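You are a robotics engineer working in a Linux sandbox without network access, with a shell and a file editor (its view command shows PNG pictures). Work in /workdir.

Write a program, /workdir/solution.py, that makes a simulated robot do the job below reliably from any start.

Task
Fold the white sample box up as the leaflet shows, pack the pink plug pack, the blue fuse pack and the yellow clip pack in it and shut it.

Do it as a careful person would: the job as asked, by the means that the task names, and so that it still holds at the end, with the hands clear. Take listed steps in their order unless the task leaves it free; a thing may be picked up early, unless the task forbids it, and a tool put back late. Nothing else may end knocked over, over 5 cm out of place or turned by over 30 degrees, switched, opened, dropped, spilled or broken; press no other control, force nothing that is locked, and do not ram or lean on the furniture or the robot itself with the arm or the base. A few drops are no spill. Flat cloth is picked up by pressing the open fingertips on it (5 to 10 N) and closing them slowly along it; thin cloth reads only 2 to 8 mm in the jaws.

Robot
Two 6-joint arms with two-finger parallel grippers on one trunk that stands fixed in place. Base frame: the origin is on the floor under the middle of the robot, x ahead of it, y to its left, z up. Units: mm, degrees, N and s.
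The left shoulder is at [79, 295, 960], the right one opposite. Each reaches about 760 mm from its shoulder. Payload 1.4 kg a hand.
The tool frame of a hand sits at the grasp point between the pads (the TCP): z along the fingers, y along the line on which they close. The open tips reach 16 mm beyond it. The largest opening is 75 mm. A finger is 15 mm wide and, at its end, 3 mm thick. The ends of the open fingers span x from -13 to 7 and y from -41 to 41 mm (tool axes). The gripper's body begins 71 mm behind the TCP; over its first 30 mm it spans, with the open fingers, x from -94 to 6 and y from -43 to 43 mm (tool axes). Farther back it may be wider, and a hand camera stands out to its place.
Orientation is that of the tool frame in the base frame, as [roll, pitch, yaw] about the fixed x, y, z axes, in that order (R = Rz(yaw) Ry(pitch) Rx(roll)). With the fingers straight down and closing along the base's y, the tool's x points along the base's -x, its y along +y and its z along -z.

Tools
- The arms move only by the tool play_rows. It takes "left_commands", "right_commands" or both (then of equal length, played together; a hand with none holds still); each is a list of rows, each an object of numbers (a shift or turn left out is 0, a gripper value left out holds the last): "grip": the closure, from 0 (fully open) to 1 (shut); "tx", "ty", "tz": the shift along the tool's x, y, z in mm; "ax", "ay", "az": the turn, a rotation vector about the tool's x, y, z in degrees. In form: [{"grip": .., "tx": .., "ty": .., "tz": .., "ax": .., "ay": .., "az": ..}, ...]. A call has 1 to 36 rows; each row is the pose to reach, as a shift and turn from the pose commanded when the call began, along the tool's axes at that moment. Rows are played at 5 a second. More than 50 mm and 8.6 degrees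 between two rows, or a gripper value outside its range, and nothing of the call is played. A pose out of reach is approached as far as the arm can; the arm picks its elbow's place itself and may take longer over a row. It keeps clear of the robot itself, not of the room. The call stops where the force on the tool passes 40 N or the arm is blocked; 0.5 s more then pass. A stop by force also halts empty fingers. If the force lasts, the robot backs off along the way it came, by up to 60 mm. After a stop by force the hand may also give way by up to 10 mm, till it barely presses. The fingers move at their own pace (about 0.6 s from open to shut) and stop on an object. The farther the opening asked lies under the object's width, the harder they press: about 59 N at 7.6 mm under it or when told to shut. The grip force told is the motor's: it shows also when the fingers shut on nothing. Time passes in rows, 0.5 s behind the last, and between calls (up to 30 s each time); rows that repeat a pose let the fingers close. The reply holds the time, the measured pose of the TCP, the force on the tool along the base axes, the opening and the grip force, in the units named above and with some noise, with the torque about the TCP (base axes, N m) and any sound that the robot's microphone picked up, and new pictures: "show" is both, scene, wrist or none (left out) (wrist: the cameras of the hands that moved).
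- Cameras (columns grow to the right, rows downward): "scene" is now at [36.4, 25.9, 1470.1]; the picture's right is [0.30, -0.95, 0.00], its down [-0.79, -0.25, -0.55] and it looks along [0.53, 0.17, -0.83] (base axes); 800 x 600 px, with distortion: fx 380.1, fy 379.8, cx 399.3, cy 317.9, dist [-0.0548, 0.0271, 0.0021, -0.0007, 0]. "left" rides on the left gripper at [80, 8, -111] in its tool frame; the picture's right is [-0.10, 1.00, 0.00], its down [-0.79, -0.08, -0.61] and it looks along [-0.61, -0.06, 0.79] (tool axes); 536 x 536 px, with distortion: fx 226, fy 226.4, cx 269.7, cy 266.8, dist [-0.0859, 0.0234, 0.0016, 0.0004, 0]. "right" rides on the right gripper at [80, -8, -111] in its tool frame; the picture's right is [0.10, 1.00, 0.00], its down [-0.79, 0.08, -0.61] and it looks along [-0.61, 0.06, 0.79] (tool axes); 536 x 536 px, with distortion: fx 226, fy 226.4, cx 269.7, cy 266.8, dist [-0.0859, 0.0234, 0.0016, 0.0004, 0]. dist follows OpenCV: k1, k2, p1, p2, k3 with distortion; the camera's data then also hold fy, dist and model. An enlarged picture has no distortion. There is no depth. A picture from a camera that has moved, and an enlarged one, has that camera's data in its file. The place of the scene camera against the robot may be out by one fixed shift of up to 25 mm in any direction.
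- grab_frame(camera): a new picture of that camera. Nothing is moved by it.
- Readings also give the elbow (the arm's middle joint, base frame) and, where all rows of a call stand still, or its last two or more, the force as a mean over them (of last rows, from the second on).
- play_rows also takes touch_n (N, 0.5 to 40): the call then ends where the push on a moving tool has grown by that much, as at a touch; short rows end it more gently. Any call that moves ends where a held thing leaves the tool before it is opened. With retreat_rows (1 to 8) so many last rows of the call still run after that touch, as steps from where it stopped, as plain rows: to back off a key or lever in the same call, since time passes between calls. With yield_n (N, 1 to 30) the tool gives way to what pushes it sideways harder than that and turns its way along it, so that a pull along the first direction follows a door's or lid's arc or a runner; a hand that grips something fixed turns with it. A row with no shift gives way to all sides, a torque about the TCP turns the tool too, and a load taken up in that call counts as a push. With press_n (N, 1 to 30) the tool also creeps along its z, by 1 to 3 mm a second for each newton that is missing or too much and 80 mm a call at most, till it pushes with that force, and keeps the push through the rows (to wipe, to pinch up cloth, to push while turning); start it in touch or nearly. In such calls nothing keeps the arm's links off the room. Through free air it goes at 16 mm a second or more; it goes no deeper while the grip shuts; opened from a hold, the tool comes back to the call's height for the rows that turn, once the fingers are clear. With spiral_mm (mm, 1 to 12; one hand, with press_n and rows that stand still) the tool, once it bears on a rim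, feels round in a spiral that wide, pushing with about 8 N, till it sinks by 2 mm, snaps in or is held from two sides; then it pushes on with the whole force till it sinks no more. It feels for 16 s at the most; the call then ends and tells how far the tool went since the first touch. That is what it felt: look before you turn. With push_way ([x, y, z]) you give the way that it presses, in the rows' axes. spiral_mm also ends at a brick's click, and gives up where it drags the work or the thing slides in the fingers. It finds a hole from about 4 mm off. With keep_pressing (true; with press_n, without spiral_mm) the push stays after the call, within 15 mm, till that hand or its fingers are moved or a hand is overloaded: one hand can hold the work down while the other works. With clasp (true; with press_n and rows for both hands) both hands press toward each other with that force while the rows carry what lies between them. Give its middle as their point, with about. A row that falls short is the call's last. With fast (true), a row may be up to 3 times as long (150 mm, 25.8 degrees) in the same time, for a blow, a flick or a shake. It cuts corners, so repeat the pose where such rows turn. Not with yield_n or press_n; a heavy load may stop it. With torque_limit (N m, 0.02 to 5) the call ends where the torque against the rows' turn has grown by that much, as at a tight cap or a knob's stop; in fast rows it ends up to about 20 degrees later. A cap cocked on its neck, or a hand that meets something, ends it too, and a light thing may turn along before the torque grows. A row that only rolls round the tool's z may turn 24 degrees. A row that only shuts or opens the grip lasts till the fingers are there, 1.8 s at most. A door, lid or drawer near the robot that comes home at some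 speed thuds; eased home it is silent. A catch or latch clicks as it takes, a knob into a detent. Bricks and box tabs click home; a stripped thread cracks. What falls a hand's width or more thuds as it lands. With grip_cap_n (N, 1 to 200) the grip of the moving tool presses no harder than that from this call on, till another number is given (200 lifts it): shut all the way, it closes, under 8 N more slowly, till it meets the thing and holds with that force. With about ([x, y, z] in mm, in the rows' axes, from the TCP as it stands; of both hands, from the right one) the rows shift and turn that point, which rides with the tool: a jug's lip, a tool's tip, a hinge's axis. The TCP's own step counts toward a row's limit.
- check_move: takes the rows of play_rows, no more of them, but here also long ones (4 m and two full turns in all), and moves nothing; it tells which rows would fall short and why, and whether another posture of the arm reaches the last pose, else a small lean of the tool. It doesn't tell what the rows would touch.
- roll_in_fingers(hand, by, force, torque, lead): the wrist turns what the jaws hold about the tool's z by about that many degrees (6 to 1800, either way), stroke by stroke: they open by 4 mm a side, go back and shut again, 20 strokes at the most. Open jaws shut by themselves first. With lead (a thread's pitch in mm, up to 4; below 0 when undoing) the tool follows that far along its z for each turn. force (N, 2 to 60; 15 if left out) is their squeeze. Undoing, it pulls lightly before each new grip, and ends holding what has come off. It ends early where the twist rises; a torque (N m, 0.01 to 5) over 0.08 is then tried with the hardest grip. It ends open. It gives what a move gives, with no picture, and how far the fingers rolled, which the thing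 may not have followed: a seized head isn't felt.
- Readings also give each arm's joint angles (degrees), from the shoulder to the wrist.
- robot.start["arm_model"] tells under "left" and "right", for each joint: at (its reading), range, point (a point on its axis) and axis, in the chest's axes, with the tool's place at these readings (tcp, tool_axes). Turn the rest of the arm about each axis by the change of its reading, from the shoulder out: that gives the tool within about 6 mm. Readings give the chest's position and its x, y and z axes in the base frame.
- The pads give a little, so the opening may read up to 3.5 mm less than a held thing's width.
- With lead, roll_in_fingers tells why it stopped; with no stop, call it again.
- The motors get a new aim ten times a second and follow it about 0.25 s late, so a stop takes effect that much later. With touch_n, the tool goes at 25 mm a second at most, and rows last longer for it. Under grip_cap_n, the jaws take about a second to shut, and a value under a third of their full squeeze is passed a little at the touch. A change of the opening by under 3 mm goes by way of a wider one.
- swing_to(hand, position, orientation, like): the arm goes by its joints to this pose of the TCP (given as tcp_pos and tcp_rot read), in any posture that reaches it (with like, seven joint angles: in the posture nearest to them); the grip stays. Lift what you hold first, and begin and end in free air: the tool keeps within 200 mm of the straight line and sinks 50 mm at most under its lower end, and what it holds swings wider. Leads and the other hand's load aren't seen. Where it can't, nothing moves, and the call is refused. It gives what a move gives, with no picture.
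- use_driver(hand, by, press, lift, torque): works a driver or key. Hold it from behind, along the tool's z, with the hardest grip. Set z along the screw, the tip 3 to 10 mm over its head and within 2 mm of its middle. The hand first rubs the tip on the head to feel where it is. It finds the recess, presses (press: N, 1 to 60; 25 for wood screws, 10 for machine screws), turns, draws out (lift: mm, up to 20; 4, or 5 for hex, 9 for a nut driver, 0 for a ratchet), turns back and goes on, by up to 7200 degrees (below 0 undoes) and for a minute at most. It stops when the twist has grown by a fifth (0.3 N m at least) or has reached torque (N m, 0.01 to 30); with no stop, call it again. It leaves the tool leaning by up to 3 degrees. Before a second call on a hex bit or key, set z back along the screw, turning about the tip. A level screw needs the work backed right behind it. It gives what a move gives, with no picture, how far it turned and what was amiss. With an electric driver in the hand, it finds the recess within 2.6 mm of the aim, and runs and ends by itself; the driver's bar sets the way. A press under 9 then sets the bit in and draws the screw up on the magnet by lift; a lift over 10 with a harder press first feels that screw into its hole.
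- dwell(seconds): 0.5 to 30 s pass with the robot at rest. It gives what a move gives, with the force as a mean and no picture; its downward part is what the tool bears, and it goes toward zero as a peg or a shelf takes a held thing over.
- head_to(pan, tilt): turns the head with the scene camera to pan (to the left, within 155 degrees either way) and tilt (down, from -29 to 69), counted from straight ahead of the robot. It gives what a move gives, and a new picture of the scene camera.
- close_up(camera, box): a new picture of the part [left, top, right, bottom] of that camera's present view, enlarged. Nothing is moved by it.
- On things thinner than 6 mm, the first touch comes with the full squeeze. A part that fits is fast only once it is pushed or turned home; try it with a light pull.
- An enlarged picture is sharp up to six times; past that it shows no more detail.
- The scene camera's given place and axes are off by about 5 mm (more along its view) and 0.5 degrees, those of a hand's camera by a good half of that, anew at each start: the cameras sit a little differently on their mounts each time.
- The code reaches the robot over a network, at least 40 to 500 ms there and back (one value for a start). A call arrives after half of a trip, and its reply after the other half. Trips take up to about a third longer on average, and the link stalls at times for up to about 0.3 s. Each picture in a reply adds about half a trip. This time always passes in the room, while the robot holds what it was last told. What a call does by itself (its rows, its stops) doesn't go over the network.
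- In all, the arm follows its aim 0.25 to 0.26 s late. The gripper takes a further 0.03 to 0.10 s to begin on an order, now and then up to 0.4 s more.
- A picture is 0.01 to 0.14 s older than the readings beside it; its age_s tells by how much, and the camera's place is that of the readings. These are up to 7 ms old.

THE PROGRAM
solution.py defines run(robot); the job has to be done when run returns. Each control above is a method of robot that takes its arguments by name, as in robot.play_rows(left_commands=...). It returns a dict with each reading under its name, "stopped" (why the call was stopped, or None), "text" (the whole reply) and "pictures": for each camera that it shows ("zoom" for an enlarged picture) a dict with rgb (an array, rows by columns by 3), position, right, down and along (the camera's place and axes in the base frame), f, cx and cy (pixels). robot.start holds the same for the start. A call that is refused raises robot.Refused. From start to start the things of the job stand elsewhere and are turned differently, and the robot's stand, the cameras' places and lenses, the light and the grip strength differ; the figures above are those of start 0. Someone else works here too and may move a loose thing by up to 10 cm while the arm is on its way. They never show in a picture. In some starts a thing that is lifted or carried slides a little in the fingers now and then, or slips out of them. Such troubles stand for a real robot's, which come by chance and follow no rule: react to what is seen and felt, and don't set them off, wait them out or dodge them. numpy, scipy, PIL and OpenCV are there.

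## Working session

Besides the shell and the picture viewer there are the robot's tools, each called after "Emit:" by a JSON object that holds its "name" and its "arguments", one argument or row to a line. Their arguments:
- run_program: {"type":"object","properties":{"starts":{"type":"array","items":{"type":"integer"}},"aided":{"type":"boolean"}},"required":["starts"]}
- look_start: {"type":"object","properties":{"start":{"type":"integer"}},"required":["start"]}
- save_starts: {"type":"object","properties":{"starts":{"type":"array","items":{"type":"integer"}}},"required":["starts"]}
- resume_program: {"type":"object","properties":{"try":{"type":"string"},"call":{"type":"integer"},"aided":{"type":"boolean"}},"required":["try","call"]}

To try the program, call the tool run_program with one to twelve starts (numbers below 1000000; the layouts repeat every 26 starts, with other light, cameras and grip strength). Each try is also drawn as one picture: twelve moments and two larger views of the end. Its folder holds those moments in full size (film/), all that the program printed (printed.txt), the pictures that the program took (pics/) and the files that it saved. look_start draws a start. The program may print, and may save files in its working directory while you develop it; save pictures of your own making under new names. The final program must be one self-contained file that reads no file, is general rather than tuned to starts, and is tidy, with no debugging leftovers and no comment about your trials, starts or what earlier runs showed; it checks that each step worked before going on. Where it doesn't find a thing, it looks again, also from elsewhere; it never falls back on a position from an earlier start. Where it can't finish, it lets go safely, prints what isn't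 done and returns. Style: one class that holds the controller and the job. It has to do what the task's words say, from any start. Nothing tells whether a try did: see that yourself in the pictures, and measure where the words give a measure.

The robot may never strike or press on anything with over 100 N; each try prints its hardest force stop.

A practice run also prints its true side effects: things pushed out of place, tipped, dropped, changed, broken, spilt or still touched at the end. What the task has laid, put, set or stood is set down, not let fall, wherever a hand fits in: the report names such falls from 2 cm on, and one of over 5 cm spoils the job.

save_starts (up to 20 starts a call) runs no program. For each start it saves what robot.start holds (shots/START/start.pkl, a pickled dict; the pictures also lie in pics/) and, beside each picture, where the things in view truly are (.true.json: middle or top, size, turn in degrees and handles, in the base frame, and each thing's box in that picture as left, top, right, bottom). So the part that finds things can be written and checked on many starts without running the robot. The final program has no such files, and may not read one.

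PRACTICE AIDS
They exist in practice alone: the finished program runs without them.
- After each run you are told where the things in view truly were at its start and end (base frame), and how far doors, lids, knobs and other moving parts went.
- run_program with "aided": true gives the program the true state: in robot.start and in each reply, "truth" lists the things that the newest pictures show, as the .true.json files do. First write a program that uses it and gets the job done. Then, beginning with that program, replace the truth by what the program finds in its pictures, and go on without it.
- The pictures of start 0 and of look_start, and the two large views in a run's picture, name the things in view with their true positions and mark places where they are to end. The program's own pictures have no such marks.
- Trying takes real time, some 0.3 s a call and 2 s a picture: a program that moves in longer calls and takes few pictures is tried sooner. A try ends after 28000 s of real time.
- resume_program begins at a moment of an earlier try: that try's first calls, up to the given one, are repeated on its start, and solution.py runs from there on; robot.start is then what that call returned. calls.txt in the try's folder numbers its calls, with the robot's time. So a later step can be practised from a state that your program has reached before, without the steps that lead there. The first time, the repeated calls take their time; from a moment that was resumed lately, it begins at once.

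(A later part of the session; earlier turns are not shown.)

```bash
cd /workdir; cat src/40_fold.py src/45_ears.py src/50_front.py src/80_job.py
```

```text
    # ---------------------------------------------------------------- folding a panel with one hand

    @staticmethod
    def crease_frame(panel, along=0.0):
        """A frame on the table under a panel's crease, with x toward its free edge."""
        _, point, axis, _ = PANELS[panel]
        return pose([*point, 0], turn("z", np.degrees(np.arctan2(axis[0], -axis[1])))) @ pose([0, along, 0])

    def pinch_poses(self, way, inset, rows, most=MOST_GIVE):
        """Poses and aims of a hand whose inner fingertip stands on the card, inset from a crease.

        A row holds the inward roll, the opening, the tip's height over the card, the push down, the pull inward
        and the share of the push that the outer fingertip bears.
        """
        hand, crease, flip, tilt = way
        roll, opening, height, down, inward, share = np.array(rows, float).T
        upright, zero = turn("x", tilt) @ turn("z", 90 * flip) @ DOWN, 0 * roll
        inner = np.c_[zero + np.clip(-40 * upright[2, 0], -6, 7), flip * opening / 2, zero + TIP]
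        lift = CARD + height + 2 * np.sin(np.radians(np.maximum(roll, 0)))
        tools = crease[..., None, :, :] @ placed(np.c_[zero - inset, zero, lift], turn("y", -roll) @ upright, inner)
        forces = np.c_[-inward, zero, -down] @ inv(crease[..., :3, :3])
        return tools, self.pushing(hand, tools, forces, inner - np.outer(share * flip * opening, [0, 1, 0]), most)

    def pinch_room(self, way, inset, rows):
        """The poses of a pinch, and how much room the arm has at each."""
        tools, aims = self.pinch_poses(way, inset, rows, PASSING_GIVE)
        outer_tip = self.ground_room(moved_by(way[1], [(FULL_OPENING - inset + 2, 0, 0)]))
        return tools, np.minimum(np.minimum(self.reach_room(way[0], tools) - 3, self.reach_room(way[0], aims)), outer_tip)

    def pinch_strength(self, way, inset):
        """The share of a pinch's usual forces that the soft arm can bring up."""
        tools, aims = self.pinch_poses(way, inset, [(0, FULL_OPENING, 0, PINCH_PUSH, PINCH_PULL, 0)], np.inf)
        return min(1.0, 0.85 * PASSING_GIVE / norm((aims - tools)[0, :3, 3]))

    @staticmethod
    def pinched_angle(width, inset, roll, opening):
        """How far a panel is bent when the outer finger bears on it."""
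        beyond = opening - inset * np.cos(np.radians(roll)) - CARD / 2
        if beyond > 0:
            return roll + np.degrees(np.arccos(min(beyond / width, 1)))
        return roll + 90 + np.degrees(np.arctan2(-beyond, inset * np.sin(np.radians(roll)) + CARD))

    def plan_pinch(self, panel, inset, openings):
        """How far a pinch can roll, and the hand, place, way round and tilt that suit it best."""
        rolls, ears_count = np.arange(-2, 31, 4), panel != "rim" and self.angle["far back ear"] > 45
        others = [n for n in self.raised() if (ears_count if n.endswith(" ear") else not self.rides_on(n, [panel]))]
        rows = [(r, openings[int(r > 10)], 0, PINCH_PUSH, PINCH_PULL, 0) for r in rolls]
        best = (-np.inf, 0, None)
        choices = list(product(TILTS, HANDS, enumerate(PINCHES[panel][1]), (1, -1)))
        for (tilt, hand, (rank, along), flip), whim in zip(choices, self.whims(len(choices))):
            way = hand, self.crease_frame(panel, along), flip, tilt
            heading = (inv(self.box @ way[1]) @ self.where(hand))[1, 0]
            bonus = whim + 3 * (hand == "left") - flip * heading - 0.7 * rank - 0.25 * abs(tilt - 22 * flip * (panel == "rim"))
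            if 35 + bonus <= best[0]:
                continue
            tools, room = self.pinch_room(way, inset, rows)
            if room[0] > 0:
                bulk = self.bulk(hand, tools, openings[1])
                room = np.min([room, self.world_gap(bulk) - 3] + [self.card_gap(bulk, [n]) - 3 for n in others], 0)
            top = rolls[np.cumprod(room > 0) > 0].max(initial=-99)
            score = min(top, 30) + min(room[0], 20) / 4 + bonus + 20 * (self.pinch_strength(way, inset) - 1)
            if score > best[0]:
                best = (score, top, way)
        return best[1:]

    def pinch(self, panel, goal, seconds):
        """Stand one fingertip beside a crease, take the panel's edge with the other, and roll and close the hand.

        The edge slides up the pad, and lets the jaws close, only once the panel stands steeply between them.
        """
        width, bent = PINCHES[panel][0], max(self.bent(panel), 0)
        rise = np.sin(np.radians(bent))
        edge = width * np.cos(np.radians(bent)) + CARD / 2 * rise
        inset = min(FULL_OPENING - 5 - edge, width + 6)
        span, wide, push = inset + edge, FULL_OPENING, np.interp(bent, (20, 50), (PINCH_PUSH, 17))
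        top, way = self.plan_pinch(panel, inset, (span, span - 10 - 40 * rise))
        if top < 14:
            raise Astray("the box's %s is out of reach" % panel)

        def aims_for(rows, most=MOST_GIVE):
            return list(self.pinch_poses(way, inset, rows, most)[1])

        steep = np.degrees(np.arcsin(min(rise + inset / width * np.sin(np.radians(top)), 1)))
        jammed = inset * np.cos(np.radians(top)) + width * np.cos(np.radians(steep))
        shut = max((w for w in range(4, 66) if self.pinched_angle(width, inset, top, w) >= goal), default=4)
        hand, shut = way[0], max(shut, (jammed - 9) * (steep < 32))
        likely = np.interp(steep, (35, 62), (max(jammed, shut), shut))
        above, *landing = self.pinch_poses(way, inset - 4.5, [(-2.3, wide, z, 0, 0, 0) for z in (12 + width * rise, 4, 0, -4, -9)])[0]
        self.approach(hand, above, wide)
        self.push(hand, landing + aims_for([(-2.3, wide, 0, 0.8 * push, 2, 0.35)]), 12.0)

        rolls, pull = np.linspace(3, top, 2 + int(top / 8)), np.interp(bent, (15, 30), (PINCH_PULL, 0.6 * PINCH_PULL))
        rows = [(-2.3, span, 0, push, pull * t, 0.45 - 0.3 * t) for t in (0.4, 0.6, 0.7, 0.8, 0.9, 1)]
        rows += [(r, max(span - r * (0.3 + 0.8 * rise), likely), 0, push, np.interp(r, (10, 25), (pull, 4)), -0.1) for r in rolls]
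        aims = aims_for(rows, np.r_[[MOST_GIVE] * 5, np.interp([0, *rolls], (10, 25), (PASSING_GIVE, 125))][:, None])
        aims += aims_for([(top, max(likely, shut + 8), 0, push, 2, 0)] * 6)
        grip = PINCH_GRIP * self.pinch_strength(way, inset)
        release = aims_for([(top, w, 0, down, 0, 0) for w, down in (((likely + wide) / 2, 16), (wide, 14), (wide, 12), (wide, 8), (wide, 0))])
        if steep > 66:
            self.push(hand, aims + aims_for([(top, shut, 0, 14, 2, 0)], 70), 40.0, shut, grip_cap_n=grip)
            self.wait(seconds)
            self.push(hand, release, 40.0, wide)
        else:
            aims += aims[-1:] * (MOST_ROWS - len(self.rows_for(hand, aims + release, 40.0, 0)[0]))
            self.push(hand, aims + release, 40.0, [shut] * len(aims) + [wide] * len(release), grip_cap_n=grip)
        self.push(hand, aims_for([(top - 8, wide, 15, 0, 0, 0), (0, wide, 65, 0, 0, 0)]))

    def bent(self, panel):
        """How far a panel is bent; the narrow rim counts with both its creases."""
        return self.angle[panel] * (1 + (panel == "rim"))

    def bend(self, panel, goal, seconds, enough, *later):
        """Bend a panel toward one angle, for some seconds, till it springs back no farther than to another."""
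        def act():
            if self.angle["near side"] >= 45:
                self.make_room(panel, *later)
            self.pinch(panel, goal + 4 * self.setbacks, seconds)

        self.repeat(act, [panel], lambda: self.bent(panel) >= enough, 8, "the box's %s would not fold up" % panel)

    # ---------------------------------------------------------------- the ears

    def against(self, panel, angles, rotations, point, opening=0.0):
        """Poses in which the fingers touch a panel's outer face with their tip by a point of it, and where they touch."""
        frame, balls = self.panel_pose(panel, angles), self.finger_balls(opening)
        local = placed([*point, 0], frame[:3, :3].T @ rotations, (0, 0, TIP))
        centres = moved_by(local, balls[:, :3])
        depths = centres[..., 2] + balls[:, 3] - 3 * np.maximum(outside(PANELS[panel][3], centres) - 2, 0)
        local[..., 2, 3] -= depths.max(-1)
        return frame @ local, np.take_along_axis(centres, depths.argmax(-1)[..., None, None], -2)[..., 0, :2]

    def ear_courses(self, ear):
        """The stages of an ear's sweep, the courses on which shut fingers can do it, and their merits.

        The fingers have to bear low on the ear and far from its crease, or the side tips inward and the ear jams.
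        """
        side, (x, y), _, _ = PANELS[ear]
        angles = np.linspace(15, EAR_SWEEPS[y < 0], 8)
        stages = [{ear: -14}, {ear: 0}] + [{ear: a, side: np.interp(a, (55, 140), (84, 72))} for a in angles]
        way, lean, spin = (a.ravel() for a in np.meshgrid(np.arange(0, 360, 20), np.arange(8, 57, 8), np.arange(0, 360, 20)))
        rotations = turn("z", way) @ turn("y", lean) @ turn("z", spin) @ DOWN
        tools, touches = (np.stack(a, 1) for a in zip(*[
            self.against(ear, s, rotations, (np.sign(x) * np.interp(s[ear], (40, 100), (84, 87)), y + 35 * np.sign(y)))
            for s in stages]))
        heights, radii = np.moveaxis(abs(touches[:, 2:] - (np.sign(x) * 71.5, y)), -1, 0)
        tipping = (heights * np.cos(np.radians(angles)) / radii).max(1)
        merits = 0.5 * np.minimum(radii.min(1), 32) - 0.1 * lean - 30 * tipping
        good = np.flatnonzero((tipping < 0.75) & (radii.min(1) > 22))
        good = good[self.card_gap(self.bulk(HANDS[y < 0], tools[good], 0), [side, "floor"]).min(1) > 3]
        return stages, tools[good], merits[good]

    def ear_room(self, ear, courses):
        """How much room the hand at an ear's end of the box has on some courses, and over their ends."""
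        tools = np.concatenate([courses[:, ::3], pose([0, 0, 50]) @ courses[:, [0, -6]]], 1)
        return self.hand_room(HANDS["front" in ear], tools, 0).min(1)

    def ear_strokes(self, ear):
        """The strokes that sweep an ear inward, best first, and some stages of the sweep."""
        hand, (stages, tools, merits) = HANDS["front" in ear], self.ear_courses(ear)
        aims = self.pushing(hand, tools, [self.panel_pose(ear, s)[:3, 2] * 1.7 * (s[ear] > 0) for s in stages])
        room = self.ear_room(ear, tools)
        merits = merits + np.minimum(room, 15) + self.whims(len(room))
        return [(merits[k], hand, tools[k], aims[k], np.zeros(len(stages))) for k in np.argsort(-merits) if room[k] > -4], stages[3::2]

    def sweep_ear(self, ear):
        """Sweep an ear far into the box, so that it stays across the box's end."""
        end, (strokes, stages) = np.sign(PANELS[ear][1][1]), self.ear_strokes(ear)
        hand, tools, aims, _ = self.hold_for(strokes, [(0, -end * y) for y in (40, 85, 130)], 12, stages)
        self.travel(hand, pose([0, 0, 45]) @ tools[0], 0)
        self.move(hand, aims, 12.0)
        self.wait(7)
        self.move(hand, [*tools[:-7:-1], pose([0, 0, 50]) @ tools[-6]], 15.0)

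    def fold_ear(self, ear, *later):
        def act():
            self.make_room(ear, *later)
            self.sweep_ear(ear)

        self.repeat(act, [ear, PANELS[ear][0]], lambda: self.angle[ear] >= 74, 5, "the box's %s would not fold in" % ear)

    def ear_press(self, ears):
        """Poses and openings in which the left fingers' backs press one or both back ears down from above.

        Each finger goes along with its ear's tip, which moves inward as the ear pulls its side upright.
        """
        points = np.array([[apply(self.panel_pose(e, {PANELS[e][0]: a}), (np.sign(PANELS[e][1][0]) * 107, 100, CARD / 2))
                            for a in np.linspace(self.angle[PANELS[e][0]], 93, 3)] for e in ears])[:, [0, 0, 1, 2]]
        middles, openings = points.mean(0), np.clip(np.ptp(points[..., 0], axis=0) - 4, 0, FULL_OPENING)
        middles[0, 2] += 16
        plans = []
        for spin, lean in product(range(-24, 25, 12), (40, 34)):
            tools = placed(middles, turn("z", spin) @ turn("x", -lean) @ turn("z", 90) @ DOWN, FINGER_BACK)
            room = min(self.reach_room("left", tools).min(), self.world_gap(self.bulk("left", tools, 0)).min() + 8, 15)
            plans.append((room - 0.3 * abs(spin) + 0.4 * lean, tools))
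        return max(plans, key=lambda p: p[0])[1], list(openings)

    def press_ears(self, ears, force, go):
        """Set one or both sides upright by their back ears."""
        tools, openings = self.ear_press(ears)
        go("left", tools[0], openings[0])
        aims = self.pushing("left", tools[[1, 2, 3, 3]], np.outer([0, 0.3, 0.6, 1], [0, 0, -force]), FINGER_BACK)
        self.push("left", aims, 8.0, openings[1:] + openings[-1:])
        self.wait(4)
        self.push("left", [tools[-1], pose([0, 0, 45]) @ tools[-1]], 15.0)

    def right_side(self, side):
        """Press a side upright that has sagged while its ears were folded."""
        self.repeat(lambda: self.press_ears([side.replace("side", "back ear")], 7, self.approach), [side],
                    lambda: self.angle[side] >= 75, 2, None)

    # ---------------------------------------------------------------- working across a crease

    def straddling(self, way, rows):
        """Poses and aims of a hand that closes across a crease.

        A row holds the place of the inner fingertip (outward, up), the inward roll, the opening, and the push
        (inward, down).
        """
        hand, crease, flip, tilt = way
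        out, up, roll, opening, inward, down = np.array([row[:6] for row in rows], float).T
        upright, zero = turn("x", tilt) @ turn("z", 90 * flip) @ DOWN, 0 * roll
        inner = np.c_[zero + np.clip(-40 * upright[2, 0], -6, 7), flip * opening / 2, zero + TIP]
        tools = crease[..., None, :, :] @ placed(np.c_[out, zero, up], turn("y", -roll) @ upright, inner)
        return tools, self.pushing(hand, tools, np.c_[-inward, zero, -down] @ inv(crease[..., :3, :3]), inner)

    def straddle_room(self, way, rows):
        tools, aims = self.straddling(way, rows)
        return np.minimum(self.reach_room(way[0], tools) - 3, self.reach_room(way[0], aims)).min(-1)

    def straddle_way(self, step, post):
        """A hand, its crease and its way round, with the tilt that suits a step best."""
        (hand, panel, flip), rows = post, STRADDLES[step][0][post]

        def merit(way):
            bulk = self.bulk(hand, self.straddling(way, rows)[0], 30)
            return min(self.straddle_room(way, rows), self.world_gap(bulk).min() + 10, 15) - 0.25 * abs(way[3] - 8 * flip)

        return max(((hand, self.crease_frame(panel), flip, tilt) for tilt in range(-32, 33, 4)), key=merit)

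    def follow(self, way, rows, **options):
        """Go through rows under light loads, and make up for what the soft arm falls short by.

        Each row also tells how near the hand has to come, and how many seconds it stays.
        """
        hand, extra = way[0], np.zeros(3)
        for tool, aim, (_, _, _, opening, _, down, near, stay) in zip(*self.straddling(way, rows), rows):
            extra = extra * (near < LOOSELY or down > 0)
            for _ in range(4):
                if not self.move(hand, [pose(extra) @ aim], 12.0, opening, int(5 * stay), **options):
                    if "left the tool" in self.reading["stopped"]:
                        continue
                    raise Astray("the %s hand was stopped" % hand)
                miss = apply(tool, (0, 0, TIP)) - self.tip(hand)
                extra = np.clip(extra + np.clip(0.6 * miss, -5, 5), -16, 16)
                if norm(miss) < near:
                    break

    def begin(self, way, rows, go, **options):
        """Go to the first of some rows, and follow the others."""
        go(way[0], self.straddling(way, rows)[0][0], rows[0][3])
        self.follow(way, rows[1:], **options)

    # ---------------------------------------------------------------- the front wall

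    def roll_front(self):
        """Lift the front wall by its bent end, and roll that over the ears and down into the box.

        The ears of sagging sides stand too high for the rim, so the left hand sets the sides upright halfway.
        """
        self.make_room("front")
        way, rows = self.straddle_way("front", AT_FRONT), WEDGE if self.bent("rim") < 62 else FORK
        tools, aims = self.straddling(way, rows)
        self.hold_for([(0, "right", tools, aims, [row[3] for row in rows])], [(0, 15), (0, 25), (0, 35)], 16, [{}])
        self.begin(way, rows, self.travel, grip_cap_n=28)
        self.angle.update(front=90, rim=45)
        self.press_ears(["far back ear", "near back ear"], 12, self.travel)
        self.angle.update({"rim": 90, "near side": 88, "far side": 88, "near front ear": 90, "far front ear": 90})
        self.follow(way, TUCK)

    def press_rim(self):
        """Press the rolled front wall down, so that its tabs click into their slots."""
        self.begin(self.straddle_way("front", AT_FRONT), PRESS_RIM, self.approach)

    def front_stands(self):
        return self.angle["front"] > 80 and self.bent("rim") > 150

    def fold_front(self):
        self.bend("rim", 85, 1, 14, "front")
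        for _ in range(3):
            self.repeat(self.roll_front, ["rim", "front"], self.front_stands, 3, "the box's front wall would not roll in")
            self.attempt(self.press_rim, ["rim", "front"])
            if self.front_stands() and self.clicks >= 2:
                return
        if not self.front_stands():
            raise Stuck("the box's front wall would not lock")

    # ---------------------------------------------------------------- the job

    def get_ready(self):
        for hand in HANDS:
            self.swing(hand, PARKED[hand])
        self.find_blank()
        self.find_leaflet()
        self.find_packs(list(PACKS))
        self.survey_table()
        for hand in HANDS:
            self.repeat(lambda: self.calibrate(hand), [], lambda: self.calibrated(hand), 3,
                        "the %s hand's camera did not see the box" % hand)

    def fold_sides(self):
        self.bend("near side", 142, 12, 74)
        self.bend("far side", 142, 12, 74, "far front ear", "front")

    def fold_ears(self):
        for ear in ("far back ear", "near back ear", "far front ear", "near front ear"):
            self.fold_ear(ear, "far front ear", "front")
        for side in ("far side", "near side"):
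            self.right_side(side)

    def fold_lid_edges(self):
        self.bend("near wing", 160, 8, 84, "flap", "far wing", "lid")
        self.bend("far wing", 160, 8, 84, "flap", "lid")
        self.bend("flap", 104, 2, 50, "lid")

    def run(self):
        steps = [("finding the box and the packs", self.get_ready), ("folding the sides up", self.fold_sides),
                 ("folding the ears in", self.fold_ears), ("locking the front wall", self.fold_front),
                 ("folding the lid's wings and flap", self.fold_lid_edges), ("packing", self.pack_box),
                 ("shutting the box", self.shut_box)]
        while steps:
            try:
                steps[0][1]()
            except (Stuck, self.robot.Refused) as why:
                self.clear_hands()
                print("Stopped: %s. Not done: %s." % (why, ", ".join(name for name, _ in steps)))
                return
            steps.pop(0)
        print("The box is folded, packed and shut.")
```

```bash
cd /workdir; cat src/90_dev.py src/35_shift.py; cat b lg; cat st.py
```

```text
import pickle, base64, time
np.set_printoptions(precision=1,suppress=True,linewidth=200)
TN={'':'floor','front wall':'front','wall top':'rim','inner wall':'inner','back wall':'back','lid':'lid','lid flap':'flap'}
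for a,b in (('left','near'),('right','far')):
    TN.update({a+' side':b+' side',a+' front ear':b+' front ear',a+' back ear':b+' back ear',a+' lid wing':b+' wing'})
def short(n): return ''.join(w[0] for w in n.split()).upper() if ' ' in n else n
class Spy:
    def __init__(s,r,n=0): s.r=r; s.n=n; s.start=r.start; s.Refused=r.Refused; s.truth={}; s.fresh={}; s.log=open('log.txt','w'); s.calls=[]
    def __getattr__(s,k):
        f=getattr(s.r,k)
        def g(**kw):
            s.n+=1
            r=f(**kw)
            for t in r.get('truth') or []:
                n=t['name']
                if n.startswith('white sample box') and n[17:] in TN: n=TN[n[17:]]
                s.truth[n]=t
            if r.get('truth'): s.fresh={TN.get(t['name'][17:]):t for t in r['truth'] if t['name'].startswith('white sample box')}
            odd=[l for l in r['text'].split('\n') if not l.startswith(('left_','right_','clock','chest','head')) and 'joints allow' not in l and 'stops so far' not in l and 'an f, cx' not in l]
            print(s.n,k,r.get('clock'),[ (np.array(r[h+'_wrist_force']).tolist(),r[h+'_gripper_width']) for h in HANDS if h+'_wrist_force' in r],odd,r.get('stopped') or '',file=s.log,flush=True)
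            for c,p in (r.get('pictures') or {}).items(): p['call']=s.n
            return r
        return g
class Dev(BoxJob):
    verbose=False; cheat=True; t0=time.time(); c0=time.process_time()
    shown=['front','rim','inner','near front ear','far front ear','near side','far side']
    def __init__(s,robot,state=None):
        s.aided=robot.start.get('truth') is not None
        if state:
            s.__dict__.update(pickle.loads(base64.b64decode(state))); s.robot=Spy(robot,s.ncall); s.reading=s.saved_reading
            if 'scene' in s.__dict__: s.lens={**OLD_LENS,'scene':s.__dict__.pop('scene')}
            for k,v in dict(set_down=set(),clicks=0,setbacks=0,unsure=set(),holder=None,leaflet=pose([170,0,0]),packs={}).items(): s.__dict__.setdefault(k,v)
            for c,p in s.lens.items(): p['rgb']=np.zeros((600,800,3) if c=='scene' else (536,536,3),np.uint8)
            s.aided=True
        else: super().__init__(Spy(robot))
    def state(s):
        d={k:v for k,v in s.__dict__.items() if k not in('robot','reading','verbose','cheat','shown','views') and not callable(v)}
        d['saved_reading']={k:v for k,v in s.reading.items() if k not in('pictures','truth','text','arm_model')}; d['ncall']=s.robot.n
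        d['lens']={c:{k:v for k,v in p.items() if k!='rgb' and isinstance(k,str)} for c,p in s.lens.items()}
        return d
    def keep(s):
        with open('states.pkl','ab') as f: pickle.dump((s.robot.n,pickle.dumps(s.state())),f)
    def move(s,*a,**k):
        r=super().move(*a,**k); s.keep()
        if s.verbose: s.trace(a[0])
        return r
    def say(s,*a): print('#',*a,file=s.robot.log,flush=True)
    def trace(s,h):
        if DRY: return
        f={}
        if s.aided and s.verbose>1: s.robot.grab_frame(camera=h); f=s.robot.fresh
        s.say(s.robot.n,'   ',h[0],s.tip(h),'F',s.force(h).round(),'w%.0f'%s.reading[h+'_gripper_width'],' '.join(f"{short(n)}={f[n]['now']:.0f}" for n in s.shown if n in f),'tilt %s'%f['floor']['tilt'] if f.get('floor',{}).get('tilt',0)>1 else '')
    def true_box(s):
        f=s.robot.fresh; ang={**s.angle,**{n:t['now'] for n,t in f.items() if n and 'now' in t}}
        names=[n for n in f if n and 'centre' in f[n] and 'wing' not in n and n!='inner']
        if len(names)<3: return None
        mid=lambda n:(np.min(PANELS[n][3],0)+np.max(PANELS[n][3],0))/2
        a=np.array([apply(s.panel_pose(n,ang),[*mid(n),1.5]) for n in names])[:,:2]; b=np.array([f[n]['centre'] for n in names])[:,:2]
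        za=(a-a.mean(0))@[1,1j]; zb=(b-b.mean(0))@[1,1j]; yaw=np.degrees(np.angle((zb*za.conj()).sum())); R=turn('z',yaw)
        return pose([*(b.mean(0)-R[:2,:2]@a.mean(0)),750],R)
    def spot_box(s,camera,*a):
        r=super().spot_box(camera,*a); s.views.append((camera,r and (r[0][0].get('call'),r[0][1],r[1],round(float(s.score),2)))); return r
    def read_angles(s,views,*panels):
        if DRY:
            n=panels[0]
            if len(panels)==1 or ' ear' in n: s.angle[n]=min({'rim':10,'flap':58}.get(n,90),s.angle[n]+(45 if ' ear' not in n else 90))
        else: super().read_angles(views,*panels); s.clear=s.clearness(views,panels)
    clear=0
    def look(s,*panels):
        s.verbose=False; s.clear_hands(); s.views=[]; before=pickle.dumps(s.state()); T={}; note=''
        try: super().look(*panels)
        finally:
            if s.aided and not DRY and panels:
                s.robot.grab_frame(camera='left'); T={n:t['now'] for n,t in s.robot.fresh.items() if n and 'now' in t}
                if 'rim' in T and 'inner' in T: note='(%.0f+%.0f)'%(T['rim'],T['inner'])*('rim' in panels); T['rim']=(T['rim']+T['inner'])/2
                else: T.pop('rim',0)
                T.pop('inner',0)
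            with open('looks.pkl','ab') as f: pickle.dump(dict(n=s.robot.n,state=before,panels=panels,views=s.views,truth=T,got=dict(s.angle)),f)
        s.say(s.robot.n,'LOOK t%.0f/%.0f/%.0f'%(s.reading['clock'],time.time()-s.t0,time.process_time()-s.c0),*[v and v[3] for _,v in s.views],'c%.2f'%s.clear*bool(panels),to_step(s.box)[[0,1,5]],' '.join(f'{short(n)}={a:.0f}'+(f'/{T[n]:.0f}' if n in T else '') for n,a in s.angle.items() if n in panels or abs(a-T.get(n,a))>6),note)
        for n in panels:
            if s.cheat and abs(s.angle[n]-T.get(n,s.angle[n]))>9: s.say('  MISREAD',n); s.angle[n]=T[n]
        s.keep()
    def fit_box(s,view,reach,*a,**k):
        s.score=1
        if DRY: return pose(),1
        r=super().fit_box(view,reach,*a,**k); s.score=r[1]
        if view[0].get('on hand'): s.say(s.robot.n,'  glance %.2f'%r[1],to_step(r[0])[[0,1,5]])
        return r
    def fit_arm(s,h):
        r=super().fit_arm(h); n=len(s.sightings[h])
        if n>4: s.say(s.robot.n,'  cal',h,n,h in s.tip_rays,s.joint_error[h],'res',r[:6*n].reshape(-1,6).std(0),'sag',s.sag[h])
        return r
    def calibrated(s,h): return h in s.sighted_at if DRY else super().calibrated(h)
    def find_blank(s):
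        if DRY: s.table=pose([458.36,42.52,750],turn('z',-4.73)); s.arm_base={h:inv(s.table) for h in HANDS}; s.scene_base=inv(s.table)
        else: super().find_blank()
        s.say('began',int(s.t0-BUILT),'table',to_step(s.table)[[0,1,2,5]])
    def spot_pack(s,view,name,within=np.inf,most_miss=2.4):
        if DRY and name in s.packs: return True
        r=super().spot_pack(view,name,within,most_miss)
        s.say(s.robot.n,'  pack',name[:4],within if within<99 else '',r and (to_step(inv(s.box)@s.packs[name][0])[[0,1,5]],s.packs[name][1])); return r
    def slide_box(s,shift): s.say('  slide',to_step(shift)[[0,1,5]]); super().slide_box(shift)
    def plan_pinch(s,*a):
        top,way=super().plan_pinch(*a); s.say('  pinch',a[0],top,way and (way[0],way[1][:2,3],way[2:]),'inset %.0f'%a[1]); return top,way
    def straddle_way(s,*a):
        w=super().straddle_way(*a); s.say('  way',*a,w[3]); return w
    def attempt(s,act,panels):
        if LIMIT*60<time.time()-BUILT<4*3600: raise Stuck('wall clock limit')
        def told():
            try: act()
            except (Astray,s.robot.Refused) as e: s.say(s.robot.n,'  ASTRAY',type(e).__name__,str(e)[:200]); raise
        super().attempt(told,panels)
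    def follow(s,way,rows,**k):
        s.say('  follow',way[0],np.array(rows[-1][:6])); s.verbose=2
        if DRY and rows[-1]==TIP_BOX[-1]: s.robot.r.block=8
        try: super().follow(way,rows,**k)
        finally: s.verbose=False
    def press_ears(s,ears,*a):
        s.say('  press',ears); s.verbose=2
        try: super().press_ears(ears,*a)
        finally: s.verbose=False
    def carry(s,name,hand,grasp,width,goal):
        s.say('  carry',name,hand,width,'lean %.0f'%np.degrees(np.arccos(-grasp[2,2])),to_step(goal)[[0,1,5]]); s.verbose=1
        if DRY: s.robot.r.block=width
        super().carry(name,hand,grasp,width,goal)
        if DRY: s.robot.r.block=0
    def close_lid(s):
        s.shown=['back','lid','flap','near wing','far wing']; super().close_lid()
    def snap(s,tag,c=(0,40,0),r=170):
        p,_=s.enlarge(apply(s.box,np.array(c)+np.array([[r*.7,0,0],[-r*.7,0,0],[0,r,0],[0,-r,0]])))
        cv2.imwrite(f'snap_{s.robot.n:03d}_{tag}.jpg',p['rgb'][...,::-1])
DRY=False
OLD_LENS={'left': {'f': 226.0, 'cx': 269.7, 'cy': 266.8, 'fy': 226.4, 'dist': np.array([-0.0859,  0.0234,  0.0016,  0.0004,  0.    ])}, 'right': {'f': 226.0, 'cx': 269.7, 'cy': 266.8, 'fy': 226.4, 'dist': np.array([-0.0859,  0.0234,  0.0016,  0.0004,  0.    ])}}
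    # ---------------------------------------------------------------- bringing the box within reach

    def ground_room(self, points):
        """How much room a fingertip has at points of the box frame: beside the packs, and where the table surely is."""
        on_table = 2 * (12 - outside(self.ground, apply(self.box, points)))
        return np.minimum(np.where(points[..., 2] > 0, np.inf, on_table), self.pack_gap(points) - 9)

    def step_room(self, step, shifts):
        """How much room the hands would have for a step after each of some shifts of the box."""
        if step in PINCHES:
            width, places = PINCHES[step]
            rows = [(-2, FULL_OPENING, 0, PINCH_PUSH, PINCH_PULL, 0), (26, 30, 0, PINCH_PUSH, PINCH_PULL, 0)]
            return np.max([self.pinch_room((hand, shifts @ self.crease_frame(step, along), flip, tilt), 70 - width, rows)[1].min(-1)
                           for hand, along, flip, tilt in product(HANDS, places[-2:], (1, -1), TILTS)], 0)
        if step.endswith(" ear"):
            courses = self.ear_courses(step)[1]
            best = courses[np.argsort(-self.ear_room(step, courses))[:4]]
            return np.max([self.ear_room(step, shifts[:, None] @ course) for course in best], 0) - 2
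        strokes, spots = STRADDLES[step]
        rooms = [np.max([self.straddle_room((hand, shifts @ self.crease_frame(panel), flip, tilt), rows) - 0.2 * abs(tilt)
                         for tilt in range(-32, 33, 8)], 0) for (hand, panel, flip), rows in strokes.items()]
        return np.min(rooms + [self.ground_room(moved_by(shifts, spots)).min(-1)], 0)

    def shift_costs(self, shifts):
        """What speaks against each of some shifts of the box; the first of them is none.

        The box may hang over the table's edge, and nudge a pack that surely stays on the table.
        """
        stages = np.stack([shifts, from_step(to_step(shifts) / 2)])
        edges = moved_by(self.box @ stages, self.box_points()[::2])
        toward_robot = self.ground - 300 * self.leaflet[:3, 0]
        within = 6 - outside(np.vstack([self.ground, toward_robot]), edges).max((0, 2))
        before_trunk = apply(self.table, edges)[..., 0].min((0, 2)) - TRUNK_FRONT
        borne = -25 - outside(self.ground, moved_by(self.box @ shifts, [(0, -30, 0), (0, 75, 0)])).max(1)
        room = np.min([within, before_trunk, borne], 0)
        steps = abs(to_step(shifts))
        costs = np.where(room < min(room[0], 0), np.inf, 0.04 * norm(steps[:, :2], axis=1) + 0.1 * steps[:, 5])
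        for name, (place, _) in self.packs.items():
            nudged = self.pack_gap(apply(inv(self.box), edges), [name]).min((0, 2))
            stays = outside(self.ground, (self.box @ shifts @ inv(self.box) @ place)[:, :3, 3]) < -3
            costs += np.where(nudged < min(4, max(nudged[0], 0.1)), np.where(stays, 9, np.inf), 0)
        return np.r_[0, costs[1:]]

    def best_shift(self, steps):
        """The least shift of the box that makes room for a step and, if it can, for those that follow."""
        x, y, yaw = (np.r_[0, a.ravel()] for a in np.meshgrid(range(-132, 73, 12), range(-120, 76, 15), range(-36, 37, 6)))
        shifts = pose(np.c_[x, y, 0 * x], turn("z", yaw))
        costs = self.shift_costs(shifts)
        shifts, costs = shifts[costs < np.inf], costs[costs < np.inf]
        first, *later = (self.step_room(step, shifts) for step in steps)
        merits = np.minimum(first, 10) + 3 * np.minimum(first, 5) + 0.4 * sum(np.clip(room, -15, 8) for room in later)
        return shifts[(merits - costs).argmax()]

    def take_side(self, side, shift):
        """Grip a side from above, so that the hand can go through a shift; the hand and its pose."""
        wall, sign, plans = self.panel_pose(side), np.sign(PANELS[side][1][0]), []
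        for hand, y, flip, tilt in product(HANDS, (0, 20, -20), (1, -1), TILTS):
            grasp = placed(apply(wall, (101 * sign, y, CARD / 2)), turn("y", sign * (90 - self.angle[side]))
                           @ turn("x", tilt) @ turn("z", 90 * flip) @ DOWN, (0, 0, 8))
            ends = np.array([grasp @ pose([0, 0, -35]), grasp, shift @ grasp])
            room = min(self.reach_room(hand, ends).min(), self.world_gap(self.bulk(hand, ends, 30)).min(), 20)
            plans.append((room - 0.2 * abs(tilt) - 0.1 * abs(y) + 3 * (hand == "left"), hand, grasp))
        _, hand, grasp = max(plans, key=lambda p: p[0])
        self.approach(hand, grasp @ pose([0, 0, -35]), 34)
        self.push(hand, [grasp], 10.0)
        self.push(hand, [], opening=0, rest=4, grip_cap_n=30)
        return hand, grasp

    def slide_box(self, shift):
        """Take the box by its near side and slide it over the table."""
        if apart(shift, pose()) > 1:
            hand, grasp = self.take_side("near side", shift)
            self.push(hand, [pose([0, 0, 2]) @ shift @ grasp], 6.0, rest=1)
            self.box = self.box @ shift
            self.settle(hand, 4)
            self.push(hand, [grasp] * 4 + [grasp @ pose([0, 0, -50])], 15.0, 34)

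    def make_room(self, *steps):
        """Slide the box, if need be, to where the hands have room for the first of some steps."""
        self.repeat(lambda: self.slide_box(self.best_shift(steps)), ["near side"],
                    lambda: self.step_room(steps[0], pose()[None])[0] > 0, 3, None)

#!/bin/sh
# ./b eN [run call] [grep]
cd /workdir; rm -f /tmp/dry/*
if [ -n "$2" ] && [ "$2" != - ]; then
 d=$(ls -d runs/$2_*); f=/tmp/state.pkl; python3 -c "
import pickle
g=open('$d/states.pkl','rb'); r=None
try:
    while True:
        k,s=pickle.load(g)
        if k==$3: r=s
except EOFError: open('$f','wb').write(r)
" || exit 1
 python3 build.py exp/$1.py $f
else python3 build.py exp/$1.py; fi && python3 dry.py $4
#!/bin/sh
d=${1:-$(ls -d /workdir/runs/* | tail -1)}; echo $d; grep -v '\[\] $' $d/log.txt | grep -v "grab_frame\|\[''\] $" | cut -c1-${W:-260}
import glob
open('/workdir/core.py','w').write(''.join(open(p).read() for p in sorted(glob.glob('/workdir/src/[0-8]*.py'))))
from core import *
import pickle,re,json,time,sys
np.set_printoptions(precision=1,suppress=True,linewidth=200)
def short(n): return ''.join(w[0] for w in n.split()).upper() if ' ' in n else n
def states(d):
    g=open(d+'/states.pkl','rb'); o={}
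    try:
        while True:
            k,s=pickle.load(g); o[k]=s
    except (EOFError,pickle.UnpicklingError): return o
def load(s,cls=BoxJob):
    j=cls.__new__(cls); j.__dict__.update(pickle.loads(s) if isinstance(s,bytes) else s); j.reading=j.saved_reading; return j
def at(d,n,cls=BoxJob):
    S=states(d); return load(S[max(k for k in S if k<=n)],cls)
def pic(d,n):
    C=[int(l.split()[0]) for l in open(d+'/log.txt') if re.match(r'\d+ (grab_frame|close_up|head_to)',l)]; F=sorted(glob.glob(d+'/pics/*.png'),key=lambda f:int(f.split('/')[-1].split('_')[0]))
    f=F[-len(C):][C.index(n)]; p=json.load(open(f[:-3]+'json')); p['rgb']=cv2.imread(f)[...,::-1]; return p,f.split('_')[-1][:-4]
def draw(j,view,f=None,span=1.5):
    im=np.ascontiguousarray(view[0]['rgb'][...,::-1]); P=j.box_edges(view,span)
    for u in j.project(view[0],view[1],apply(j.box,P.mean(1))): cv2.circle(im,(int(u[0]*16),int(u[1]*16)),20,(0,0,255),-1,cv2.LINE_AA,4)
    if f: cv2.imwrite(f,im)
    return im
```

```bash
cd /workdir; for s in 3 12 9; do echo == $s; grep '^#' runs/072_start$s/log.txt | cut -c1-210 | head -40; done
```

```text
== 3
# began 135 table [487.3 109.5 742.3  19.7]
# 5   pack pink  (array([-118.9, -232.9,   47.1]), array([62, 36, 19]))
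# 5   pack blue  (array([-175.6, -151.7,   -2.2]), array([50, 30, 18]))
# 5   pack yell  (array([ -13. , -229.5,   78. ]), array([55, 40, 19]))
# 16   cal left 5 True [-0.1  0.6  0.5 -0.4 -1.3  2.3] res [0.8 0.7 0.6 0.5 1.3 0.3] sag [ 0.  -0.  -0.1  0.3  0.1  0. ]
# 18   cal left 6 True [-0.2  0.4  0.7 -0.5 -1.3  2.2] res [0.6 0.8 0.7 0.4 1.2 0.3] sag [-0.  -0.  -0.1  0.2  0.  -0. ]
# 20   cal left 7 True [-0.2  0.5  0.6 -0.5 -1.2  2.2] res [0.7 0.9 0.9 0.5 1.1 0.3] sag [-0.1 -0.  -0.   0.2 -0.1 -0.1]
# 22 LOOK t62/116/10 0.89  [-0.9  0.   0. ]  
# 33   cal right 5 True [-0.   0.3  0.1 -0.2  0.  -3. ] res [0.8 0.6 0.6 0.5 0.6 0.7] sag [ 0.  -0.  -0.   0.1  0.   0. ]
# 35   cal right 6 True [-0.   0.3  0.  -0.2 -0.  -3. ] res [0.8 0.7 0.5 0.4 0.7 0.6] sag [ 0.   0.  -0.   0.1  0.  -0. ]
# 37   cal right 7 True [-0.   0.3  0.1 -0.3 -0.  -3. ] res [0.8 0.8 0.6 0.6 0.7 0.6] sag [ 0.   0.  -0.1  0.2 -0.  -0. ]
# 39 LOOK t108/164/13 0.89  [-0.9  0.   0. ]  
#   pinch near side 30 ('left', array([-71.5,   0. ]), (1, 15)) inset 27
# 41   glance 0.73 [-3.  -0.7 -0.9]
# 48 LOOK t131/192/15 0.87 0.75 c0.42 [-0.7  0.   0. ] NS=22 
#   pinch near side 30 ('left', array([-71.5,   0. ]), (1, 15)) inset 30
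# 50   glance 0.79 [-2.3 -1.6 -0.6]
# 57 LOOK t158/221/18 0.86 0.72 c0.29 [-0.1  0.   0.1] NS=60 
#   pinch near side 30 ('left', array([-71.5,  45. ]), (1, 15)) inset 47
# 59   glance 0.69 [-5.1  1.4 -0.6]
# 68 LOOK t194/258/21 0.8 0.77 c0.31 [-0.1  0.   0.1] NS=77 
#   pinch far side 30 ('left', array([71.5, 45. ]), (-1, -15)) inset 27
# 70   glance 0.84 [-1.6 -0.6 -0.4]
# 77 LOOK t222/286/23 0.84 None c0.91 [-0.8 -0.   0. ] FS=20 
#   pinch far side 30 ('left', array([71.5, 45. ]), (-1, -15)) inset 29
# 79   glance 0.80 [-0.7 -0.6 -0. ]
# 86 LOOK t249/317/26 0.82 0.68 c0.82 [-19.7   0.2   0.6] FS=37 
#   pinch far side 30 ('left', array([71.5, 45. ]), (-1, 0)) inset 35
# 88   glance 0.78 [0.  0.7 0. ]
# 97 LOOK t288/357/27 0.78 None c0.53 [-20.4   0.2   0.6] FS=0 
#   pinch far side 30 ('left', array([71.5, 45. ]), (-1, -15)) inset 27
# 99   glance 0.41 [ 0.   0.  -0.2]
# 101 LOOK t301/370/28 0.73  [-20.4   0.2   0.6]  
# 109 LOOK t324/397/30 0.78 None c0.53 [-20.4   0.2   0.6] FS=-1 
#   pinch far side 30 ('left', array([71.5, 22. ]), (-1, -15)) inset 27
# 112   glance 0.33 [ 3.3 -2.6  1.6]
# 114 LOOK t338/410/31 0.72  [-20.4   0.2   0.6]  
# 124 LOOK t364/440/34 0.79 None c0.55 [-20.7   0.5   0.7] FS=-1 
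#   pinch far side 30 ('left', array([71.5, 22. ]), (-1, -15)) inset 27
# 126   glance 0.31 [ 0.   0.  -0.2]
== 12
# began 134 table [508.8 142.8 742.5   0.5]
# 5   pack pink  (array([ -88.5, -157.1,  -78.2]), array([62, 36, 19]))
# 5   pack blue  (array([ -14.4, -223.8,  -88.7]), array([50, 30, 18]))
# 5   pack yell  (array([ -85.1, -269.1,  -89.1]), array([55, 40, 19]))
# 16   cal left 5 True [0.  0.1 0.6 1.2 1.3 1.5] res [0.2 0.5 0.7 0.4 0.6 0.4] sag [ 0.  -0.1  0.  -0.1  0.1  0.1]
# 18   cal left 6 True [ 0.  -0.1  0.8  1.2  1.3  1.4] res [0.2 0.5 0.7 0.7 0.6 0.3] sag [ 0.1 -0.1  0.  -0.1  0.   0.1]
# 20   cal left 7 True [-0.  -0.1  0.8  1.1  1.3  1.4] res [0.4 0.6 0.7 0.7 0.5 0.4] sag [ 0.   0.  -0.  -0.  -0.   0.1]
# 22 LOOK t60/110/10 0.85  [-0.9  0.   0. ]  
# 32   cal right 5 False [-0.1  0.2  0.8 -0.6 -0.7  0.3] res [0.8 0.6 0.6 0.3 0.3 0.3] sag [ 0.  -0.1  0.  -0.1  0.   0. ]
# 35   cal right 6 True [-0.1  0.4  0.8 -1.  -0.6  0.1] res [0.9 1.2 0.7 0.5 0.4 0.5] sag [ 0.  -0.  -0.1 -0.1  0.   0. ]
# 37   cal right 7 True [-0.1  0.4  0.9 -1.  -0.6  0.1] res [0.8 1.1 0.6 0.5 0.6 0.4] sag [ 0.1 -0.2  0.2 -0.3  0.1 -0. ]
# 39 LOOK t106/159/13 0.85  [-0.9  0.   0. ]  
#   pinch near side 30 ('left', array([-71.5,  22. ]), (-1, 0)) inset 27
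# 41   glance 0.79 [-1.4 -0.3  0.4]
# 48 LOOK t135/190/15 0.82 None c0.88 [-0.9  0.   0. ] NS=17/19 
#   pinch near side 30 ('left', array([-71.5,   0. ]), (-1, 15)) inset 28
# 50   glance 0.75 [-1.4 -0.7  0. ]
# 57 LOOK t166/222/17 0.82 None c0.83 [ 4.1  0.9 -0.5] NS=32/34 
#   pinch near side 30 ('left', array([-71.5,   0. ]), (-1, 15)) inset 33
# 61   glance 0.72 [-1.4 -1.4 -0.2]
# 70 LOOK t212/264/19 0.82 0.54 c0.35 [ 7.6  0.6 -0.4] NS=72/73 
#   pinch near side 26 ('left', array([-71.5,   0. ]), (-1, 15)) inset 49
# 75   glance 0.82 [-0.6  0.   0. ]
# 84 LOOK t258/307/22 0.86 0.53 c0.40 [ 7.4  0.6 -0.4] NS=76/78 
#   slide [-48.  15.  18.]
# 86   glance 0.84 [-1.4  0.6 -0.3]
# 94 LOOK t284/336/26 0.88 0.55 c0.61 [-40.   14.2  17.5] NS=75 
#   pinch far side 30 ('left', array([71.5, 45. ]), (-1, 0)) inset 27
# 98   glance 0.73 [ 0.   0.1 -0.3]
# 105 LOOK t314/367/28 0.88 None c0.86 [-41.3  14.1  17.5] FS=39 
#   pinch far side 30 ('left', array([71.5, 22. ]), (-1, 0)) inset 36
# 109   glance 0.57 [0.3 0.  0. ]
# 118 LOOK t354/410/30 0.8 None c0.53 [-45.2  13.5  17.4] FS=6 
#   pinch far side 30 ('left', array([71.5, 22. ]), (-1, 0)) inset 27
# 121   glance 0.13 [-4.4  0.6 -1.4]
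# 123 LOOK t369/421/31 0.74  [-45.2  13.5  17.4]  
# 131 LOOK t392/449/33 0.81 None c0.53 [-44.8  13.9  17.4] FS=6 
#   pinch far side 30 ('left', array([71.5, 22. ]), (-1, 0)) inset 27
# 137   glance 0.13 [-4.4 -2.4 -0.5]
# 139 LOOK t410/465/35 0.74  [-44.8  13.9  17.4]  
== 9
# began 136 table [538.4 152.5 751.1  25.6]
# 5   pack pink  (array([-131.6, -157.3,   70.3]), array([62, 36, 19]))
# 5   pack blue  (array([-127.1, -250.7,   70.3]), array([50, 30, 18]))
# 5   pack yell  (array([ -41.7, -219.4,   68.5]), array([55, 40, 19]))
# 16   cal left 5 True [-0.1  0.1  0.7  1.6  0.5  0.7] res [1.  0.6 0.5 0.2 0.8 0.2] sag [ 0.1 -0.1  0.1 -0.   0.1  0. ]
# 18   cal left 6 True [-0.1 -0.   0.4  1.7  0.6  0.8] res [1.  0.5 0.6 0.3 0.8 0.2] sag [-0.  -0.1  0.1  0.   0.  -0.1]
# 20   cal left 7 True [-0.1  0.   0.4  1.8  0.6  0.8] res [1.  0.7 0.5 0.3 0.8 0.4] sag [-0.  -0.2  0.2 -0.1 -0.  -0. ]
# 22 LOOK t62/113/10 0.92  [-1.  0.  0.]  
# 33   cal right 5 True [-0.1  0.2  0.3  1.4  1.3 -1. ] res [1.  1.1 1.7 1.  0.5 0.3] sag [-0.  -0.  -0.  -0.  -0.1 -0. ]
# 35   cal right 6 True [-0.1  0.1  0.4  1.4  1.3 -0.9] res [0.9 1.  1.5 1.  0.4 0.3] sag [-0.1 -0.  -0.  -0.  -0.1 -0. ]
# 37   cal right 7 True [-0.1  0.1  0.5  1.5  1.2 -0.8] res [0.9 1.  1.5 1.  0.5 0.5] sag [-0.1  0.1 -0.  -0.  -0.1 -0.1]
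# 39 LOOK t109/160/13 0.92  [-1.  0.  0.]  
#   pinch near side 30 ('left', array([-71.5,  45. ]), (1, 15)) inset 27
# 41   glance 0.75 [-2.3  0.7 -0.4]
# 48 LOOK t132/187/15 0.91 0.61 c0.86 [-1.5  0.   0. ] NS=-1 
#   pinch near side 26 ('left', array([-71.5,  22. ]), (1, 15)) inset 27
# 53   glance 0.83 [-1.6  0.  -0.7]
# 55   ASTRAY Astray the left hand was stopped
# 60 LOOK t154/215/18 0.91 0.58 c0.85 [-1.9  0.   0. ] NS=-1 
#   pinch near side 30 ('left', array([-71.5, -22. ]), (1, 30)) inset 27
# 64   glance 0.71 [-1.6  0.6 -0.4]
# 71 LOOK t184/247/21 0.9 0.61 c0.66 [-2.4  0.   0. ] NS=22 
#   pinch near side 30 ('left', array([-71.5, -22. ]), (1, 30)) inset 30
# 76   glance 0.60 [-1.4  0.6 -0.8]
# 83 LOOK t215/279/24 0.87 0.58 c0.41 [-4.2  0.  -0.1] NS=64 
#   pinch near side 30 ('left', array([-71.5,  45. ]), (1, 30)) inset 49
# 85   glance 0.63 [-4.  -1.4 -0.8]
# 94 LOOK t254/317/26 0.91 0.56 c0.33 [-6.   0.3 -0.1] NS=55 
#   pinch near side 30 ('left', array([-71.5,  22. ]), (1, 30)) inset 44
# 97   glance 0.51 [-5.7  1.  -0.2]
# 106 LOOK t294/357/29 0.89 0.56 c0.36 [-7.8  0.5 -0.3] NS=53 
#   pinch near side 30 ('left', array([-71.5,  45. ]), (1, 30)) inset 43
# 109   glance 0.65 [-2.7  1.5 -0.2]
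# 118 LOOK t333/397/32 0.91 0.58 c0.37 [-9.8  0.8 -0.3] NS=55 
#   pinch near side 26 ('left', array([-71.5,  45. ]), (1, 15)) inset 44
# 122   glance 0.65 [-3.3  0.7 -0.5]
# 131 LOOK t372/444/35 0.91 0.63 c0.42 [-11.8   1.1  -0.5] NS=54 
```

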